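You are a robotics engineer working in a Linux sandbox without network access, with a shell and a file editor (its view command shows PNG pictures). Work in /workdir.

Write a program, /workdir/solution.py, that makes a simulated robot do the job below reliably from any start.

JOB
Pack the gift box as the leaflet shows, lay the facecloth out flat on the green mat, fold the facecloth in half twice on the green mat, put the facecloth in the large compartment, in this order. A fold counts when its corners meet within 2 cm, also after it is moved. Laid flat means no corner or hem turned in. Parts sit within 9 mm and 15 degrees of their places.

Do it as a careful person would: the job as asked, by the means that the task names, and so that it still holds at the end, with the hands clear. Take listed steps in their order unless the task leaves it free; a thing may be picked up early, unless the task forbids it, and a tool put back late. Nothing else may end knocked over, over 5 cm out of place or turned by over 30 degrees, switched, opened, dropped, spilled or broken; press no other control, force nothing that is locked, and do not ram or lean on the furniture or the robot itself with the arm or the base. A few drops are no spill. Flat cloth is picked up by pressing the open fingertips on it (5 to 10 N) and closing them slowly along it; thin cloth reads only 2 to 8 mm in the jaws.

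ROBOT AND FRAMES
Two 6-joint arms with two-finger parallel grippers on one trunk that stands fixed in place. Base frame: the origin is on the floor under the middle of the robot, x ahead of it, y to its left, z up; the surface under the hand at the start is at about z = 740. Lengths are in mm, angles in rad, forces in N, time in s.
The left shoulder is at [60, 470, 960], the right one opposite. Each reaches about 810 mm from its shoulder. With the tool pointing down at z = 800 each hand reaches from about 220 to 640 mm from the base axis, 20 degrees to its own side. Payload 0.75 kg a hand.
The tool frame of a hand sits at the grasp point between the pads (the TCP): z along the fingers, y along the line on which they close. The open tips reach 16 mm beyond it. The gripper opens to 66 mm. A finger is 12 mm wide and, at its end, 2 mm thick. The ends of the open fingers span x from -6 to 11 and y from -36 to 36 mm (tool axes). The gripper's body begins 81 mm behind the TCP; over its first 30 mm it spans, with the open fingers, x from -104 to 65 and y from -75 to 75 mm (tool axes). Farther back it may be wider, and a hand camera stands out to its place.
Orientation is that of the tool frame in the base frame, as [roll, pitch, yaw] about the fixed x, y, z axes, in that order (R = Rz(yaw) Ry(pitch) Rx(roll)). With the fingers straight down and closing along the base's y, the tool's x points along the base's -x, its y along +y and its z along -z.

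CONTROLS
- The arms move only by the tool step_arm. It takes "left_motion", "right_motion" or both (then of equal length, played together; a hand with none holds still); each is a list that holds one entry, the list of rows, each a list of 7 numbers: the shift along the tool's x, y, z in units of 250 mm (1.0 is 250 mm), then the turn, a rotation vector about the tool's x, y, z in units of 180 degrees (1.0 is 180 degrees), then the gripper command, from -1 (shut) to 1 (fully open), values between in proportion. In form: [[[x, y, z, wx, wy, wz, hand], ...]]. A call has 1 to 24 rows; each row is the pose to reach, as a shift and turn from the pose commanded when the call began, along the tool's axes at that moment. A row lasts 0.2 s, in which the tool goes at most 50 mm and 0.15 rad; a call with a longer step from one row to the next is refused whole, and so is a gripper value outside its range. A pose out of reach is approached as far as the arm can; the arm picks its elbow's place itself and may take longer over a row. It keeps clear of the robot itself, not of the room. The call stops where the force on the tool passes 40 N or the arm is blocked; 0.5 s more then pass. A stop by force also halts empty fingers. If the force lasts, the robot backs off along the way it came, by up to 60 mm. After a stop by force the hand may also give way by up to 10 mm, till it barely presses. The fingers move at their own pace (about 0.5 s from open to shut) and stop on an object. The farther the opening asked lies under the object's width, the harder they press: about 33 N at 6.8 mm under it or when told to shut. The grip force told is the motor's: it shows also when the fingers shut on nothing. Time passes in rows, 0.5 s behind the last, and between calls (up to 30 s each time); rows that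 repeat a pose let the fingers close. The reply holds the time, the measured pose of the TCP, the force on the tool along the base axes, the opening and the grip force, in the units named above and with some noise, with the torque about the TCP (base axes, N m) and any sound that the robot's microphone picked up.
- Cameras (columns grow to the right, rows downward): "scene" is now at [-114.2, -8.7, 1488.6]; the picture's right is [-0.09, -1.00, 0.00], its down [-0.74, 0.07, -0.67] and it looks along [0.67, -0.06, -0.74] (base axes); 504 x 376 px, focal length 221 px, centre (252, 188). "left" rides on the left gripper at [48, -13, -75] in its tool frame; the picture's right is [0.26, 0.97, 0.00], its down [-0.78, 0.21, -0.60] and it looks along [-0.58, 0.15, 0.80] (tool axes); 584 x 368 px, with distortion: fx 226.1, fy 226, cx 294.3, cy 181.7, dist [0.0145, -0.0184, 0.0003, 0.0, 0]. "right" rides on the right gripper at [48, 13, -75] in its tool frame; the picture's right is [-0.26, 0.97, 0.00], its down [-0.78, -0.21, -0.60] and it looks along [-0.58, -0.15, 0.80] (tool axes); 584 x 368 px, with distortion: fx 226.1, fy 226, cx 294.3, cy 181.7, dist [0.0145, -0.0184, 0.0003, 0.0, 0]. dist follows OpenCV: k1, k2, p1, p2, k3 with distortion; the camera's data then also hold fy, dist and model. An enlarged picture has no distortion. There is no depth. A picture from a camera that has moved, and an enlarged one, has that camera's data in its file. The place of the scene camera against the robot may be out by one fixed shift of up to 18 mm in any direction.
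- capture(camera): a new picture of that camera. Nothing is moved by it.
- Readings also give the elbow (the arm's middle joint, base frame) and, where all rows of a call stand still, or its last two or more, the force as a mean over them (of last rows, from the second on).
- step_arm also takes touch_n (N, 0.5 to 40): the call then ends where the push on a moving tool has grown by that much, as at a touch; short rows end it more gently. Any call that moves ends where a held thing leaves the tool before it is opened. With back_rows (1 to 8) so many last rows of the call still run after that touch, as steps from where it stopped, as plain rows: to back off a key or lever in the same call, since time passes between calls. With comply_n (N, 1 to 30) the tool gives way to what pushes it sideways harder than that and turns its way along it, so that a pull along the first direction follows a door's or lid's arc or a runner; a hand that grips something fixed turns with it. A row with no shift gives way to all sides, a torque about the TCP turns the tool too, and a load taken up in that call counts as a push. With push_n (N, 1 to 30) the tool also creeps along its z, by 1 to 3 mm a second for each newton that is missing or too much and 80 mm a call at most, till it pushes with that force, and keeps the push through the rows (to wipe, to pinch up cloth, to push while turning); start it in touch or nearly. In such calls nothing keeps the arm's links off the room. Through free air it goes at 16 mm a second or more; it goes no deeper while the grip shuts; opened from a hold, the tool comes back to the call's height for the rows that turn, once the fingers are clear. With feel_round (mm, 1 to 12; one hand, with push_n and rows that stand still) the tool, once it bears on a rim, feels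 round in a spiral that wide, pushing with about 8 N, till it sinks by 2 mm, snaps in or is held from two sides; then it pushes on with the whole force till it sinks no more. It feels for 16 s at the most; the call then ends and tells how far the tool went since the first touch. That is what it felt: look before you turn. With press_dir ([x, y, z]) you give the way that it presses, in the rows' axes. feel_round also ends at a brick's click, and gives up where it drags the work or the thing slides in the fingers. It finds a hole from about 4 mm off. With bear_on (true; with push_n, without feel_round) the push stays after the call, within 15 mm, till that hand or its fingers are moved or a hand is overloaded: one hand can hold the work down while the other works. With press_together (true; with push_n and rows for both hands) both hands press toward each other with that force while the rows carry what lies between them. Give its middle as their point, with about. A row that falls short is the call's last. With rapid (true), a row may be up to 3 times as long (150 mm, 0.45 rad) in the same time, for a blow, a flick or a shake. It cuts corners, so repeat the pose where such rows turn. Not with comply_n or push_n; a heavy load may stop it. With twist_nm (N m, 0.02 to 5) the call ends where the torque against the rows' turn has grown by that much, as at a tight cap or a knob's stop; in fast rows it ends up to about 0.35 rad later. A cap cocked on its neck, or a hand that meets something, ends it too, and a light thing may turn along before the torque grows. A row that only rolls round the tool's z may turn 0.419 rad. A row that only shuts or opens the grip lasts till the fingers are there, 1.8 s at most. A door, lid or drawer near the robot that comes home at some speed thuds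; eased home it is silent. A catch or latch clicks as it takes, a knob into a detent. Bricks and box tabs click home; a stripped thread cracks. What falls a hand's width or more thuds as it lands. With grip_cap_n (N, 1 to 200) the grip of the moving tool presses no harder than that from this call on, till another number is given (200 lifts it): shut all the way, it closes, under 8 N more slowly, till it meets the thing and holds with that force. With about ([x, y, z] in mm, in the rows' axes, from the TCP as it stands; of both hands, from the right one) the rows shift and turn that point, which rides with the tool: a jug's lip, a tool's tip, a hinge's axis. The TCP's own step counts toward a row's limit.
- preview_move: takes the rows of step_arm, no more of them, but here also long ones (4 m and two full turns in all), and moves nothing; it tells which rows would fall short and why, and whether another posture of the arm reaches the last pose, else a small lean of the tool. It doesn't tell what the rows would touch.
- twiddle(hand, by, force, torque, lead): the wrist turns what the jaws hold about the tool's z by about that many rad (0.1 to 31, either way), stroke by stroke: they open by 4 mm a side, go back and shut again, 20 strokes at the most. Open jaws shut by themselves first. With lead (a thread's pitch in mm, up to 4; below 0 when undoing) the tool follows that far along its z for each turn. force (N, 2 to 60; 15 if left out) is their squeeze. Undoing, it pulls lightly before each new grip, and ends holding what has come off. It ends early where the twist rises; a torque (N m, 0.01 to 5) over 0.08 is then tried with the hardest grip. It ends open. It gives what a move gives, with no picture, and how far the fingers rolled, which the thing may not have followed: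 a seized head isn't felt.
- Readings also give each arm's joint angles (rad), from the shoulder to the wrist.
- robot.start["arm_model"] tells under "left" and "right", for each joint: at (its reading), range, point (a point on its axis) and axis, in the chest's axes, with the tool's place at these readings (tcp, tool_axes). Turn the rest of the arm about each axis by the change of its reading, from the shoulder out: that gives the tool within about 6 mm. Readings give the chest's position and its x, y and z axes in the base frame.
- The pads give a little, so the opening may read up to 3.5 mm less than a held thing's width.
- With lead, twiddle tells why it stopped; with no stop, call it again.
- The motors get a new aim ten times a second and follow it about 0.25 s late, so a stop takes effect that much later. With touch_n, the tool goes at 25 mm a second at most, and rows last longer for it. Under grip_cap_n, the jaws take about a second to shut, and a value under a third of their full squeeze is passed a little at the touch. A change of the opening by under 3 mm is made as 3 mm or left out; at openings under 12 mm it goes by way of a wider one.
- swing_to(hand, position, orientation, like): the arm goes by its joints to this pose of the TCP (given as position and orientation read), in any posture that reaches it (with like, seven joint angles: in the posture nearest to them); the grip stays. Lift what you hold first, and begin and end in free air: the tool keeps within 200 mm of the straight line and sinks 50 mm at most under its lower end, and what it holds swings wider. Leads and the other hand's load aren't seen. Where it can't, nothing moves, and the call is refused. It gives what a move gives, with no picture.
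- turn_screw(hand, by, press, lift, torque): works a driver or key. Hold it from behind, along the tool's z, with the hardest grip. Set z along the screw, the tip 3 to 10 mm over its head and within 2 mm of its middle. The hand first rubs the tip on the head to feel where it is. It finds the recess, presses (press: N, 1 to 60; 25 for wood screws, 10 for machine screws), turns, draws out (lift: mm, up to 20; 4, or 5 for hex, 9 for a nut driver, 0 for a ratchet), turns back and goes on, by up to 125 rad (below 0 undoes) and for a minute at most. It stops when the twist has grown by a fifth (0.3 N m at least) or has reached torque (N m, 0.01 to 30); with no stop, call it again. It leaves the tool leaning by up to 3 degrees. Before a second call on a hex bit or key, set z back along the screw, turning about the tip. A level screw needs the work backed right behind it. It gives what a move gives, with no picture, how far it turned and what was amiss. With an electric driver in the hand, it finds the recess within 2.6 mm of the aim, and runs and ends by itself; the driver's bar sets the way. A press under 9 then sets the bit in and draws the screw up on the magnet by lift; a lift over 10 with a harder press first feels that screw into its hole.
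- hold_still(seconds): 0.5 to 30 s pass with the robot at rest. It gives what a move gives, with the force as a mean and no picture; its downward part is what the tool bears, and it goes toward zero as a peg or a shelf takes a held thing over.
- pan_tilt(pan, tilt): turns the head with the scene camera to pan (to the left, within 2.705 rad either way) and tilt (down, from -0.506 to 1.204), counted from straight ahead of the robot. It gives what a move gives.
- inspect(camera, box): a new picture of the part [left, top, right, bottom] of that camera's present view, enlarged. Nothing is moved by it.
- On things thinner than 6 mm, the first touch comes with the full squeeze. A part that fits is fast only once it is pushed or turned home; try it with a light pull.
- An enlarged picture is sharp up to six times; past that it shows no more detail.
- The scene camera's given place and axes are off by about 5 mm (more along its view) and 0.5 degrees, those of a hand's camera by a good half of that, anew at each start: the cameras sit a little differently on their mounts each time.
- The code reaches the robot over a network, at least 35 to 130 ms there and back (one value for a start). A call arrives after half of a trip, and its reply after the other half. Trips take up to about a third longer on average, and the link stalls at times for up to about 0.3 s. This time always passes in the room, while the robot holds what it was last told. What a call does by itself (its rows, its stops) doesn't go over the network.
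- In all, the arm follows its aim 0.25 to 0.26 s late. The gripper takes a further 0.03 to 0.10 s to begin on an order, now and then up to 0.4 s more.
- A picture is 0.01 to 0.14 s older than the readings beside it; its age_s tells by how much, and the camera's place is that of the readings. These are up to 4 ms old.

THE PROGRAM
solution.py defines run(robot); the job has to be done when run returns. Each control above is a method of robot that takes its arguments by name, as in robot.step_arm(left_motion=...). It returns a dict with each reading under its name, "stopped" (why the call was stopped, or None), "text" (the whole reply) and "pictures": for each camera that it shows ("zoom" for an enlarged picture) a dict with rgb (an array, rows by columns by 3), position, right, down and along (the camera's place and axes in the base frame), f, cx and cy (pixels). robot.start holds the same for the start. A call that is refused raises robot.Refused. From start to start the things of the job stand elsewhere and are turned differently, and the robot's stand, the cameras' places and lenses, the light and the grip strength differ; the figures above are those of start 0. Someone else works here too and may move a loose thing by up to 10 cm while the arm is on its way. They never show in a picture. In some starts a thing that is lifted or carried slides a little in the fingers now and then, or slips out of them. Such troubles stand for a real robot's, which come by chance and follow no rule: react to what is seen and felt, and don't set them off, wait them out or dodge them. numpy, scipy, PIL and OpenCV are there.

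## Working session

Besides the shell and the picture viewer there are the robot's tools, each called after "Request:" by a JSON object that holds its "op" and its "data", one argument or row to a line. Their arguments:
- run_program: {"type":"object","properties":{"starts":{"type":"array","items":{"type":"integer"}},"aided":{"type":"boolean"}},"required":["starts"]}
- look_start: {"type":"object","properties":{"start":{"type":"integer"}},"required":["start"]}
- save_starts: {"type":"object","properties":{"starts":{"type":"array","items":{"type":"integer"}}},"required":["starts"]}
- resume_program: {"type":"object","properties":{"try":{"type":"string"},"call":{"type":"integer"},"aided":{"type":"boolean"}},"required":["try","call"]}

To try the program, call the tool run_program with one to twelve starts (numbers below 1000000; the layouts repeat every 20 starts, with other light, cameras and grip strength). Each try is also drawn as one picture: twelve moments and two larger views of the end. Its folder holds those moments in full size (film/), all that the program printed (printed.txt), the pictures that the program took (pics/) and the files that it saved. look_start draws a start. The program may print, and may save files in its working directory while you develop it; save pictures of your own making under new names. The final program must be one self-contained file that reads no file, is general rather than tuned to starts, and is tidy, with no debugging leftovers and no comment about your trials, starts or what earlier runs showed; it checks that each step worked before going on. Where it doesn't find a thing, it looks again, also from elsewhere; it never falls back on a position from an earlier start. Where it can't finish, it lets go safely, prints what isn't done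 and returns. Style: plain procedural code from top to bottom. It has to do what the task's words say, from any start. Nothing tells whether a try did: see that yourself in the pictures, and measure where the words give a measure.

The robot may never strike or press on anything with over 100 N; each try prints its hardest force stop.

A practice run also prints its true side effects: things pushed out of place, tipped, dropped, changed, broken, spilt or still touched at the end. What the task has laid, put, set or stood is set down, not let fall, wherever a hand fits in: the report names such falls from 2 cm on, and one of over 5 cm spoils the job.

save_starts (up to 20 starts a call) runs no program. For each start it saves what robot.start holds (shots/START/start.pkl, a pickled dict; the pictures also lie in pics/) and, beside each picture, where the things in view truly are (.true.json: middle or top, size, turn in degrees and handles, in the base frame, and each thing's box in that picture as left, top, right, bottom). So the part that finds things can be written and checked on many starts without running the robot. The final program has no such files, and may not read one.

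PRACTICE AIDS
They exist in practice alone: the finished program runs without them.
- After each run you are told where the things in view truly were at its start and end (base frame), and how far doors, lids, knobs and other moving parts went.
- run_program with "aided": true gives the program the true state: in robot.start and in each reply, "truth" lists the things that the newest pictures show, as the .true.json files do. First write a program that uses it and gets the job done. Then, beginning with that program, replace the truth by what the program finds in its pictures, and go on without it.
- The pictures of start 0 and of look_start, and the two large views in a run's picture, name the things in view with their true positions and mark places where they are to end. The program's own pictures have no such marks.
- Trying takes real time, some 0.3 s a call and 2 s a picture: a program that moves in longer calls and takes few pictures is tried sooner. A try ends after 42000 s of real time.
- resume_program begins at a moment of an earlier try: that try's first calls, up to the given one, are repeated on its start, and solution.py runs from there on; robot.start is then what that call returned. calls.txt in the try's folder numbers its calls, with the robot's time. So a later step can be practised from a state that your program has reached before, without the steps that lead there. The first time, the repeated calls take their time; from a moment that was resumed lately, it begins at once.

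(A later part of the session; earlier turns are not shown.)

```bash
cd /workdir; ls; ls dev; wc -l dev/m*.py dev/x_common.py dev/x16.py
```

```text
__pycache__
dev
pics
runs
shots
solution.py
start0
v
b.sh
drawtop.py
e1.py
e2.py
e3.py
ed.py
fric0.py
fric1.py
fric2.py
gd.py
harness.py
kin0.py
lay.py
lib0.py
m0_core.py
m1_vision.py
m2_calib.py
m3_goodsee.py
m4_goods.py
m5_clothsee.py
m6_cloth.033.bak
m6_cloth.ctx6.bak
m6_cloth.py
mont.py
off.py
pnp0.py
sheet.py
t1.py
t10.py
t11.py
t12.py
t13.py
t14.py
t15.py
t16.py
t17.py
t18.py
t19.py
t2.py
t20.py
t21.py
t22.py
t23.py
t24.py
t25.py
t26.py
t27.py
t28.py
t29.py
t3.py
t30.py
t31.py
t4.py
t5.py
t6.py
t7.py
t8.py
t9.py
tops.py
x1.py
x10.py
x11.py
x12.py
x13.py
x14.py
x15.py
x16.py
x2.py
x3.py
x4.py
x5.py
x6.py
x7.py
x8.py
x9.py
x_common.py
   315 dev/m0_core.py
   214 dev/m1_vision.py
   249 dev/m2_calib.py
   305 dev/m3_goodsee.py
   227 dev/m4_goods.py
   234 dev/m5_clothsee.py
   461 dev/m6_cloth.py
    12 dev/mont.py
    54 dev/x_common.py
    18 dev/x16.py
  2089 total
```

```bash
cd /workdir; cat dev/m6_cloth.py
```

```text
# ---------------------------------------------------------------- handling the cloth

CLOTH_GRIP = 18.0                           # N


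def tips_now(hand):
    return carry(tool_now(hand), (0, 0, TIP))


def tips_pose(point, yaw, lean):
    """The hand pose with the fingertips at this point; `lean` is a level vector in degrees."""
    pose = np.r_[point, yaw, lean[:2]]
    return shifted(pose, -TIP * pose_frame(pose)[:3, 2])


def outward(hand, point):
    return unit((point[:3] - S['shoulder'][hand]) * (1, 1, 0))


def clear_of_box(hand, pose):
    """Whether the fingers and the gripper's body, which is a cross seen from them, keep off the box and the goods."""
    skin = S['skin'][hand]
    return clearance(carry(pose_frame(pose), np.r_[skin[(abs(skin[:, 0]) < 50) | (abs(skin[:, 1]) < 40)], finger_skin(44)])) > 8


def hold_pose(hand, point, yaw, lean=(0, 0, 0)):
    """A pose with the fingertips at this point, or near it, that leans outward as far as the arm's reach calls for."""
    for extra in sorted(range(-30, 85, 2), key=abs):
        pose = tips_pose(point, yaw, lean + extra * outward(hand, point))
        if reachable(hand, pose):
            return pose
    out = outward(hand, point)
    return within_reach(hand, tips_pose(point, bearing(out) + np.clip(wrap(yaw - bearing(out)), -120, 120), 40 * out))


def pinch_pose(hand, point, across, prefer=0.0, also=(0, 0, 0)):
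    """A pose with both fingertips down at the point, closing at right angles to the bearing `across` if it can.

    `prefer` is the wished yaw, counted from the arm's own bearing.  None if the point is out of reach.
    """
    out, options = bearing(outward(hand, point)), []
    for half_turn, swerve, lean in itertools.product((0, 180), (0, -10, 10, -20, 20, -30, 30, -45, 45, -60, 60), range(-30, 46, 3)):
        yaw = out + wrap(across + half_turn + swerve - out)
        options.append((2 * abs(swerve) + abs(lean) + abs(yaw - out - prefer) / 6, yaw, lean))
    for _, yaw, lean in sorted(options):
        pose = tips_pose(point + 6 * abs(np.sin(np.radians(lean))) * UP, yaw, lean * heading(yaw))
        if all(reachable(hand, shifted(pose, shift)) and clear_of_box(hand, shifted(pose, shift)) for shift in (-6 * UP, 60 * UP, also)):
            return pose
    return None


def holds_cloth(hand):
    return opening(hand) > 1.2 and S['reply'][hand + '_finger_force'] > 2.5


def squeeze(*hands):
    """Jaws that have stopped on soft folds may press only lightly; under a cap on the grip they follow the cloth as it gives."""
    set_jaws({hand: 0 for hand in hands}, grip_cap_n=CLOTH_GRIP)


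def pinch(poses, height, width=34.0, lift=30.0):
    """Press open fingertips on cloth that lies so high over the poses, shut them slowly and lift a little."""
    def raised(by):
        return {hand: within_reach(hand, shifted(pose, by * UP)) for hand, pose in poses.items()}

    if any(pose is None for pose in poses.values()):
        return False
    move_pair([raised(height + 100), raised(height + 35)], widths={hand: width for hand in poses}, step=40, turn=7.5)
    settle(*poses, within=2, tries=1)
    for depth in (3, 6, 9):
        move_pair([raised(height + 5), raised(-depth)], step=12, grip_cap_n=200)
        for _ in range(6):
            widths = [*np.arange(max(map(opening, poses)) - 7, 7, -7), 0]
            if play({hand: [pose] * len(widths) for hand, pose in raised(-depth).items()}, {hand: widths for hand in poses}):
                break
        squeeze(*poses)
        log('pinch', depth, [(opening(h), S['reply'][h + '_finger_force'], S['reply'][h + '_ft_force'][2], round(float(tips_now(h)[2] - MAT_TOP), 1)) for h in poses])
        for _ in range(2):
            move_pair([raised(lift)], widths={hand: 0 for hand in poses}, step=12)
        poses = {hand: pose for hand, pose in poses.items() if not holds_cloth(hand)}
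        if not poses:
            return True
        width = min(width + 8, 66)
        set_jaws({hand: width for hand in poses})
    return False


def grip_pose(hand, point, body, prefer=0.0):
    """The pose for a pinch whose ridge runs toward the bearing `body`; remembers that way in the hand."""
    pose = pinch_pose(hand, point, body, prefer)
    S['body'][hand] = 0.0 if pose is None else wrap(body - pose[3])
    return pose


def yaw_for(hand, body_bearing, point):
    """The yaw at which the held cloth leaves the fingers toward this bearing, within the wrist's range."""
    out = bearing(outward(hand, point))
    return out + np.clip(wrap(body_bearing - S['body'][hand] - out), -140, 140)


def side_pose(point, back):
    """The right hand level, camera below, pointing to the left at this point from so far back."""
    return pose_at(point - (0, back, 0), 75, 90, 90)


def block(middle, half_x, half_y, below, above):
    return np.array([middle + (x, y, z) for x in (-half_x, half_x) for y in (-half_y, half_y) for z in (-below, above)])


def lowest_point(near):
    """The lowest tip of the hanging cloth and the way up from it, from three pictures of the right hand."""
    sights = []
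    for aside in (-45, 45, 0):
        go('right', side_pose(near + (aside, 0, 10), 175), 66, rest=2)
        view = look('right')
        rows, columns = np.nonzero(cloth_mask(view, block(near, 130, 110, 45, 220)))
        if len(rows) < 200:
            return None, None
        lines = sight_lines(view, np.c_[columns, rows])
        sights.append((view['frame'][:3, 3], unit(lines[np.argsort(lines[:, 2] / lines[:, 1])[:6]].mean(axis=0))))
    across = np.concatenate([np.eye(3) - np.outer(line, line) for _, line in sights])
    aims = np.concatenate([eye - line * (line @ eye) for eye, line in sights])
    tip = np.linalg.lstsq(across, aims, rcond=None)[0]
    eye = sights[-1][0]
    spokes = eye + lines * (tip[1] - eye[1]) / lines[:, 1:2] - tip
    ring = spokes[abs(np.linalg.norm(spokes, axis=1) - 24) < 5]
    log('tip', tip, 'residual', norm(across @ tip - aims), 'true', corners()[corners()[:, 2].argmin()], 'ring', len(ring))
    if norm(across @ tip - aims) > 5 or len(ring) < 20:
        return tip, None
    return tip, unit(ring.mean(axis=0))


def take_lowest_corner():
    """The left hand lifts the cloth clear, and the right one takes the corner that hangs lowest."""
    near = vec(S['box'][0] - 95, S['mat'][1] - 90, TABLE + 150)
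    rise, top = tips_now('left') * (1, 1, 0) + (MAT_TOP + 200) * UP, near + (0, 25, 370)
    go('left', [hold_pose('left', rise, S['aim']['left'][3]), hold_pose('left', top, yaw_for('left', -90, top))], step=35)
    go('right', [pose_at(near + vec(0, -230, 110), 60, 30, 90), pose_at(near + vec(0, -195, 40), 75, 80, 90)], 66, step=40, turn=7.5)
    reaches = itertools.cycle((6, 20, 34))
    for _ in range(8):
        tip, inward = lowest_point(near) if holds_cloth('left') else (None, None)
        if tip is None:
            return False
        if np.any(abs(tip - near - (0, 0, 15)) > (38, 55, 30)):
            top += np.clip(near - tip, -60, 60)
            go('left', hold_pose('left', top, S['aim']['left'][3]), step=15, rest=8)
        elif inward is not None:
            grip = tip + 20 * inward
            go('right', side_pose(grip, 90))
            settle('right', within=2, tries=1)
            go('right', side_pose(grip, -next(reaches)), step=15, rest=1, grip_cap_n=200)
            set_jaws({'right': 0}, 3)
            squeeze('right')
            log('grab', opening('right'), S['reply']['right_finger_force'])  #D
            if holds_cloth('right'):
                S['body']['right'] = 0.0
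                return holds_cloth('left')
            go('right', side_pose(grip, 100), 66)
    return False


def pair_poses(right_tips, line, span, splay=0.0, left_rise=0.0, lean=0.0):
    """Both hands' poses for holding the cloth, the left one `span` away toward the bearing `line`.

    `splay` turns the hands toward the cloth where it trails on the right of that line.
    """
    points = {'right': right_tips, 'left': right_tips + np.sqrt(span ** 2 - left_rise ** 2) * heading(line) + left_rise * UP}
    bodies = {'right': line - splay, 'left': line + 180 + splay}
    return {hand: hold_pose(hand, point, yaw_for(hand, bodies[hand], point), lean * heading(line - 90)) for hand, point in points.items()}


def move_pair(path, **options):
    """Take both hands through a list of pair poses; True if they got there and still hold the cloth."""
    return move({hand: [poses[hand] for poses in path] for hand in path[0]}, **options) and all(map(holds_cloth, path[0]))


def tent_poses(x, z, span, splay=0, left_rise=0):
    return pair_poses(on_mat(-130, -130, MAT_TOP + z) + x * heading(-10), 80, span, splay, left_rise)


def lay_tent():
    """Stretch the cloth between two opposite corners and drag it down, so that a third corner trails away from the robot."""
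    span = hands_apart()
    start = tent_poses(100, 300, 0.93 * span)
    move_pair([{hand: (S['aim'][hand] + start[hand]) / 2 for hand in HANDS}, start], step=25, turn=5)
    span = stretch(lambda span: tent_poses(100, 300, span), span)
    if not move_pair([tent_poses(165, 225, span)], step=20, rest=3):
        return False
    snap('tent', [tips_now('left'), tips_now('right'), on_mat(100, 50)], 60)  #D
    return move_pair([tent_poses(150, 175, span), tent_poses(50, 85, span, 10), tent_poses(0, 60, span, 20, -50)], step=18)


def hands_apart():
    return norm(tips_now('left') - tips_now('right'))


def stretch(poses_at, span):
    """Part the hands from this span until the cloth holds them back; returns the span that keeps it taut."""
    while span < 400 and move_pair([poses_at(span)], step=10, rest=1) and span - hands_apart() < 7:
        span += 18
    log('stretch', span, hands_apart())
    return hands_apart() + 5


def sheet_poses(x, z, span):
    return pair_poses(on_mat(x, -span / 2 - 4, MAT_TOP + z), 90 + S['mat'][2], span)


def lay_square():
    """Stretch the cloth between two neighbouring corners, and drag it down flat toward the robot."""
    span = min(hands_apart(), 230)
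    start = sheet_poses(0, 305, span)
    move_pair([{hand: (S['aim'][hand] + start[hand]) / 2 for hand in HANDS}, start], step=25, turn=5)
    span = stretch(lambda span: sheet_poses(0, 305, span), span + 15)
    if move_pair([sheet_poses(135, 300, span)], step=20, rest=4):
        snap('sheet', [tips_now('left'), tips_now('right'), on_mat(130, 0)], 60)  #D
        move_pair([sheet_poses(x, z, span) for x, z in ((132, 286), (118, 268), (72, 238), (-36, 136), (-124, 38), (-140, 13))], step=18)


def tips_aim(hand):
    return carry(pose_frame(S['aim'][hand]), (0, 0, TIP))


def let_go(*hands):
    """Open the hands, draw them back along their fingers, and raise them."""
    set_jaws({hand: 30 for hand in hands}, 2)
    back = {hand: shifted(S['aim'][hand], -28 * pose_frame(S['aim'][hand])[:3, 2]) for hand in hands}
    move({hand: [back[hand], within_reach(hand, shifted(back[hand], 90 * UP))] for hand in hands}, step=20)


def put_down():
    """Lower whatever the hands still hold onto the mat, let go of it, and take them away."""
    shut = [hand for hand in HANDS if S['width'][hand] < 5]
    holding = [hand for hand in shut if holds_cloth(hand)]
    height = max([tips_aim(hand)[2] - MAT_TOP for hand in holding], default=0)
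    if len(holding) == 2 and height > 70:
        move_pair([sheet_poses(x, z, min(hands_apart(), 240)) for x, z in ((80, 250), (-110, 15))], step=20)
    elif len(holding) == 1 and height > 45:
        hand = holding[0]
        park(HANDS[hand == 'left'])
        stops = [(20, -30, min(height, 340)), (-110, -100 * MIRROR[hand], 12)][int(height < 120):]
        go(hand, [hold_pose(hand, on_mat(x, y, MAT_TOP + z), S['aim'][hand][3]) for x, y, z in stops], step=20)
    if shut:
        let_go(*shut)
    park(*HANDS)


def corner_pose(cloth, corner):
    """The left hand's pose for pinching a corner: along a hem where it lies flat, else along the line to the cloth's middle."""
    if corner['doubt'] < 4 and corner['angle'] > 72:
        hem = max(corner['sides'], key=lambda side: abs(side @ outward('left', corner['tip'])))
        return grip_pose('left', corner['tip'] + 28 * corner['inward'], bearing(hem))
    inward = unit(cloth['middle'] - corner['tip'])
    return grip_pose('left', corner['tip'] + (26 if corner['doubt'] < 4 else 18) * inward, bearing(inward))


def pinch_corner(skip):
    """The left hand pinches the corner that stands out farthest from a cloth that lies anyhow, or a later one."""
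    def rank(corner):
        spot = seen_from('mat', corner['tip'] + 26 * corner['inward'])[:2]
        return spot.min() < 15 - MAT_HALF, -norm(corner['tip'] - cloth['middle'])

    cloth = survey_cloth()
    corners = [corner for corner in sorted(cloth['corners'], key=rank)[:3] if corner_pose(cloth, corner) is not None]
    return any(pinch({'left': corner_pose(cloth, corner)}, corner['height']) for corner in (corners * 12)[skip:skip + 1])


def pinch_apex():
    """The left hand lets go of its corner and takes the one that trails, a neighbour of the right hand's."""
    let_go('left')
    held, corners = tips_now('right'), survey_cloth()['corners']
    for corner in [corner for corner in corners if 150 < norm(corner['tip'] - held) < 300][:1]:
        hem = max(corner['sides'], key=lambda side: side @ (held - corner['tip']))
        return pinch({'left': grip_pose('left', corner['tip'] + 28 * corner['inward'], bearing(hem))}, corner['height'])
    return False


def slide(start, shift):
    """Press the left fingertips on the cloth at this pose and draw it along."""
    def pose(z, moved=0.0):
        return within_reach('left', shifted(start, z * UP + moved))

    go('left', [pose(120), pose(30)], 30, step=40, turn=7.5)
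    settle('left', within=2, tries=1)
    go('left', [pose(13), pose(0)], step=10)
    goal = tips_now('left') + shift
    for _ in range(3):
        go('left', pose(0, shift), step=7)
        short = (goal - tips_now('left')) * (1, 1, 0)
        if norm(short) < 3:
            break
        shift = shift + np.clip(0.8 * short, -12, 12)
    moved = (tips_now('left') - carry(pose_frame(start), (0, 0, TIP))) * (1, 1, 0)
    go('left', pose(11, moved))
    go('left', [pose(35, moved), pose(110, moved)], step=20)
    park('left')


def draw_into_place(cloth):
    """Draw the spread cloth to its place by that point of its rim at which the pull also turns it square."""
    far_left, far_right = square_corners(cloth)[2:]
    along = unit(far_left - far_right)
    ahead, turn = np.cross(along, UP), np.radians(wrap(S['mat'][2] + 90 - bearing(along)))
    middle, options = (far_left + far_right - SIDE * ahead) / 2, []
    for arm in [(SIDE / 2 - 24) / 4 * (i * ahead + j * along) for i in range(-4, 5) for j in range(-4, 5) if 4 in (abs(i), abs(j))]:
        shift = on_mat(-12, 0) - middle + turn * np.cross(UP, arm)
        trailing_turn = np.cross(arm, shift)[2] / (arm @ arm + (0.38 * SIDE) ** 2)
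        options.append((200 * abs(trailing_turn - turn) + norm(shift) - unit(arm) @ shift, middle + arm, shift))
    for _, point, shift in sorted(options, key=lambda option: option[0]):
        if abs(seen_from('mat', point)[:2]).max() < MAT_HALF - 16:
            pose = pinch_pose('left', point, bearing(outward('left', point)), also=shift)
            if pose is not None:
                log('draw', seen_from('mat', point), shift, np.degrees(turn))  #D
                return slide(pose, shift)


def flatten_cloth():
    """Open the cloth out and lay it down, again and again until it lies flat on the mat; returns its top view."""
    misses = 0
    for _ in range(12):
        misses = 0 if pinch_corner(misses) else misses + 1
        if not misses and take_lowest_corner() and lay_tent() and pinch_apex():
            lay_square()
        put_down()
        cloth = flat_view()
        for _ in range(3):
            if cloth['area'] > 0.85 * SIDE ** 2 and not lies_in_place(cloth):
                draw_into_place(cloth)
                cloth = flat_view()
        if lies_flat(cloth) and lies_in_place(cloth):
            return cloth
    raise RuntimeError('the facecloth does not lie flat')


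def first_fold(cloth):
    """Pinch the middles of the side hems, lift the cloth doubled, and drag it down away from the robot."""
    near_right, near_left, far_left, far_right = square_corners(cloth)
    right, left = (nearest_rim(cloth, (near + far) / 2) for near, far in ((near_right, far_right), (near_left, far_left)))
    along = unit(left - right)
    ahead = np.cross(along, UP)
    poses = {'right': grip_pose('right', right + 20 * along - 7.5 * ahead, bearing(along)), 'left': grip_pose('left', left - 20 * along - 2.5 * ahead, bearing(-along))}
    if not pinch(poses, 5, 44):
        return False
    log('pinched', [tips_now(h) - carry(pose_frame(poses[h]), (0, 0, TIP)) for h in HANDS])
    span, x = hands_apart(), seen_from('mat', (left + right) / 2)[0]
    move_pair([sheet_poses(x, 160, span), sheet_poses(-150, 160, span)], step=20)
    span = stretch(lambda span: sheet_poses(-185, 150, span), span + 10)
    move_pair([sheet_poses(-185, 145, span)], rest=2)
    settle(*HANDS, within=8, tries=0)
    H['tag'] = 'sheet'; look_at([tips_now('left'), tips_now('right'), on_mat(-150, 0)], 60); cloth_log('sheet'); H['tag'] = None
    log('hands', tips_now('right'), tips_now('left'))
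    path = [(14, 124), (55, 90), (95, 55), (135, 25), (160, 12), (175, 8)]
    return move_pair([sheet_poses(dragged - 185, z, span) for dragged, z in path], step=15)


def scoop_pose(hand, lower_tip, inward, width, yaw):
    """The pose that leans toward `inward` as far as the gripper's body allows, with the lower fingertip at this point."""
    tilt = min(55, 45 + width / 4)
    across = np.cos(np.radians(tilt)) * inward + np.sin(np.radians(tilt)) * UP
    return hold_pose(hand, lower_tip + (width / 2 + 2) * across, yaw, tilt * inward)


def scoop(hand, edge, inward, depth, width):
    """Slide the lower finger over the mat under an edge and shut the upper one on it; returns where it gripped."""
    def pose(x, z, opened=width):
        return scoop_pose(hand, edge + x * inward + z * UP, inward, opened, wrap(bearing(inward) + 90, 180))

    go(hand, [within_reach(hand, shifted(pose(-10, 0), z * UP)) for z in (130, 20)], width, step=40, turn=7.5)
    settle(hand, within=1.5, tries=2)
    go(hand, [pose(-10, 6), pose(-10, -2)], step=8)
    level = (tips_now(hand) - tips_aim(hand))[2] - 2
    if abs(seen_from('mat', edge - 10 * inward)[:2]).max() > MAT_HALF - 3:
        level = max(level, 1.5)
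        go(hand, pose(-10, level + 2))
    go(hand, pose(depth, level), step=4)
    lag = (tips_aim(hand) - tips_now(hand)) @ inward
    log('scoop level', level, 'lag', tips_now(hand) - tips_aim(hand), S['reply'][hand + '_ft_force'], S['aim'][hand])
    if lag > 6:
        go(hand, pose(depth, level + 2), rest=1)
    go(hand, pose(depth, level - 2), grip_cap_n=200)
    H['tag'] = 'edge'; look(hand); H['tag'] = None
    for _ in range(4):
        widths = [*np.arange(opening(hand) - 6, 9, -6), 0]
        if play({hand: [pose(depth, level - 1, max(opened, 10)) for opened in widths]}, {hand: widths}):
            break
    squeeze(hand)
    gripped = tips_now(hand)
    go(hand, pose(depth, 20, 10), 0, step=10)
    log('lifted', opening(hand), S['reply'][hand + '_finger_force'], gripped - edge)
    H['tag'] = 'edge'; look_at([edge], 90); cloth_log('edge'); H['tag'] = None
    return gripped


def short_end(cloth, side):
    """The near corner at the left (1) or right (-1) end of the folded cloth, and the way along that end."""
    near, far = (corner_toward(cloth, side * direction) for direction in (135, 45))
    return near, unit(nearest_rim(cloth, near + 85 * unit(far - near)) - near)


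def lean_back(hand, point, way, yaw, most):
    """A pose at the point with the wrist ahead of the fingers toward `way`, by `most` degrees or as many as it can."""
    poses = (tips_pose(point, yaw, -lean * way) for lean in np.arange(most, -30, -3))
    return next((pose for pose in poses if reachable(hand, pose)), None) if most else None


def slip_off(hand, way, width, aside):
    """Open, lower finger nearly still, then draw the fingers off the held edge: so far toward `way`, and up."""
    tool = pose_frame(S['aim'][hand])
    upper = tool[:3, 1] * -np.sign(tool[:3, 1] @ way)
    opened = within_reach(hand, shifted(S['aim'][hand], 0.3 * (width - opening(hand)) * (upper @ UP * UP + 0.4 * upper)))
    go(hand, opened, width, step=3, rest=1)
    first = shifted(opened, aside * way + 8 * UP)
    go(hand, [within_reach(hand, shifted(first, z * UP + extra * way)) for z, extra in ((0, 0), (35, 8), (110, 8))], step=10)


def second_fold(cloth):
    """Take both layers at the strip's left end, draw the strip away from the box, and turn that half over like a page."""
    corner, along = short_end(cloth, 1)
    inward = np.cross(along, UP)
    gripped = scoop('left', corner + 52 * along, inward, 27, 40) - corner
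    if opening('left') < 3.6:
        return False
    pull = BOX_WIDE + 168 - seen_from('box', corner_toward(cloth, -135))[1]
    go('left', shifted(S['aim']['left'], pull * heading(S['mat'][2] + 90)), step=12)
    H['tag'] = 'pulled'; corner, end_along = short_end(flat_view(), -1); cloth_log('pulled'); H['tag'] = None
    start, end = tips_aim('left') * (1, 1, 0) + MAT_TOP * UP, corner + (gripped @ along + 3) * end_along + (gripped @ inward - 4.5) * np.cross(UP, end_along)
    way, yaw = unit(end - start), bearing(end_along)
    path = [hold_pose('left', start + share * (end - start) + z * UP, yaw, lean * way) for share, z, lean in ((0.25, 62, 28), (0.5, 88, 5))]
    path += [lean_back('left', start + share * (end - start) + z * UP, way, yaw, lean) for share, z, lean in ((0.8, 62, 25), (0.97, 30, 42), (1, 18, 42))]
    go('left', path[:2], step=12)
    H['tag'] = 'turn'; look_at([start, end], 90); cloth_log('turn'); H['tag'] = None
    go('left', path[2:4], step=12)
    settle('left', within=2, tries=1)
    go('left', path[4], step=12)
    H['tag'] = 'turn'; look_at([start, end], 90); cloth_log('turn'); H['tag'] = None
    log('end', S['aim']['left'], tips_now('left') - tips_aim('left'), corner, end_along)
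    held = holds_cloth('left')
    slip_off('left', way, 36, 30)
    return held


def stow_cloth(cloth):
    """Take all four layers at their hems, lift the packet over the wall and drag it down in the large compartment."""
    def pose(y, z, lean):
        return hold_pose('right', in_box(x, y, BOX_FLOOR + z), S['box'][2], lean * heading(S['box'][2] + 90))

    corner, along = short_end(cloth, -1)
    gripped = scoop('right', corner + 52 * along, np.cross(UP, along), 30, 50) - corner
    x = -67.5 - 72 + gripped @ along
    if opening('right') < 5:
        return False
    here = seen_from('box', tips_aim('right'))[1]
    go('right', [pose(here + 25, 90, 35), pose(here + 30, 185, 25), pose(80, 185, 5), pose(80, 140, 0)], step=15, rest=3)
    H['tag'] = 'carry'; look_at([tips_now('right'), in_box(-67, 60)], 90); cloth_log('carry'); log(tips_now('right')); H['tag'] = None
    go('right', [pose(*step) for step in ((72, 113, 3), (38, 78, 12), (2, 45, 20), (-20, 20, 22), (-27, 14, 22))], step=12)
    H['tag'] = 'carry'; look_at([tips_now('right'), in_box(-67, 60)], 90); cloth_log('laid'); H['tag'] = None
    held = holds_cloth('right')
    slip_off('right', heading(S['box'][2] - 90), 60, 8)
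    return held
```

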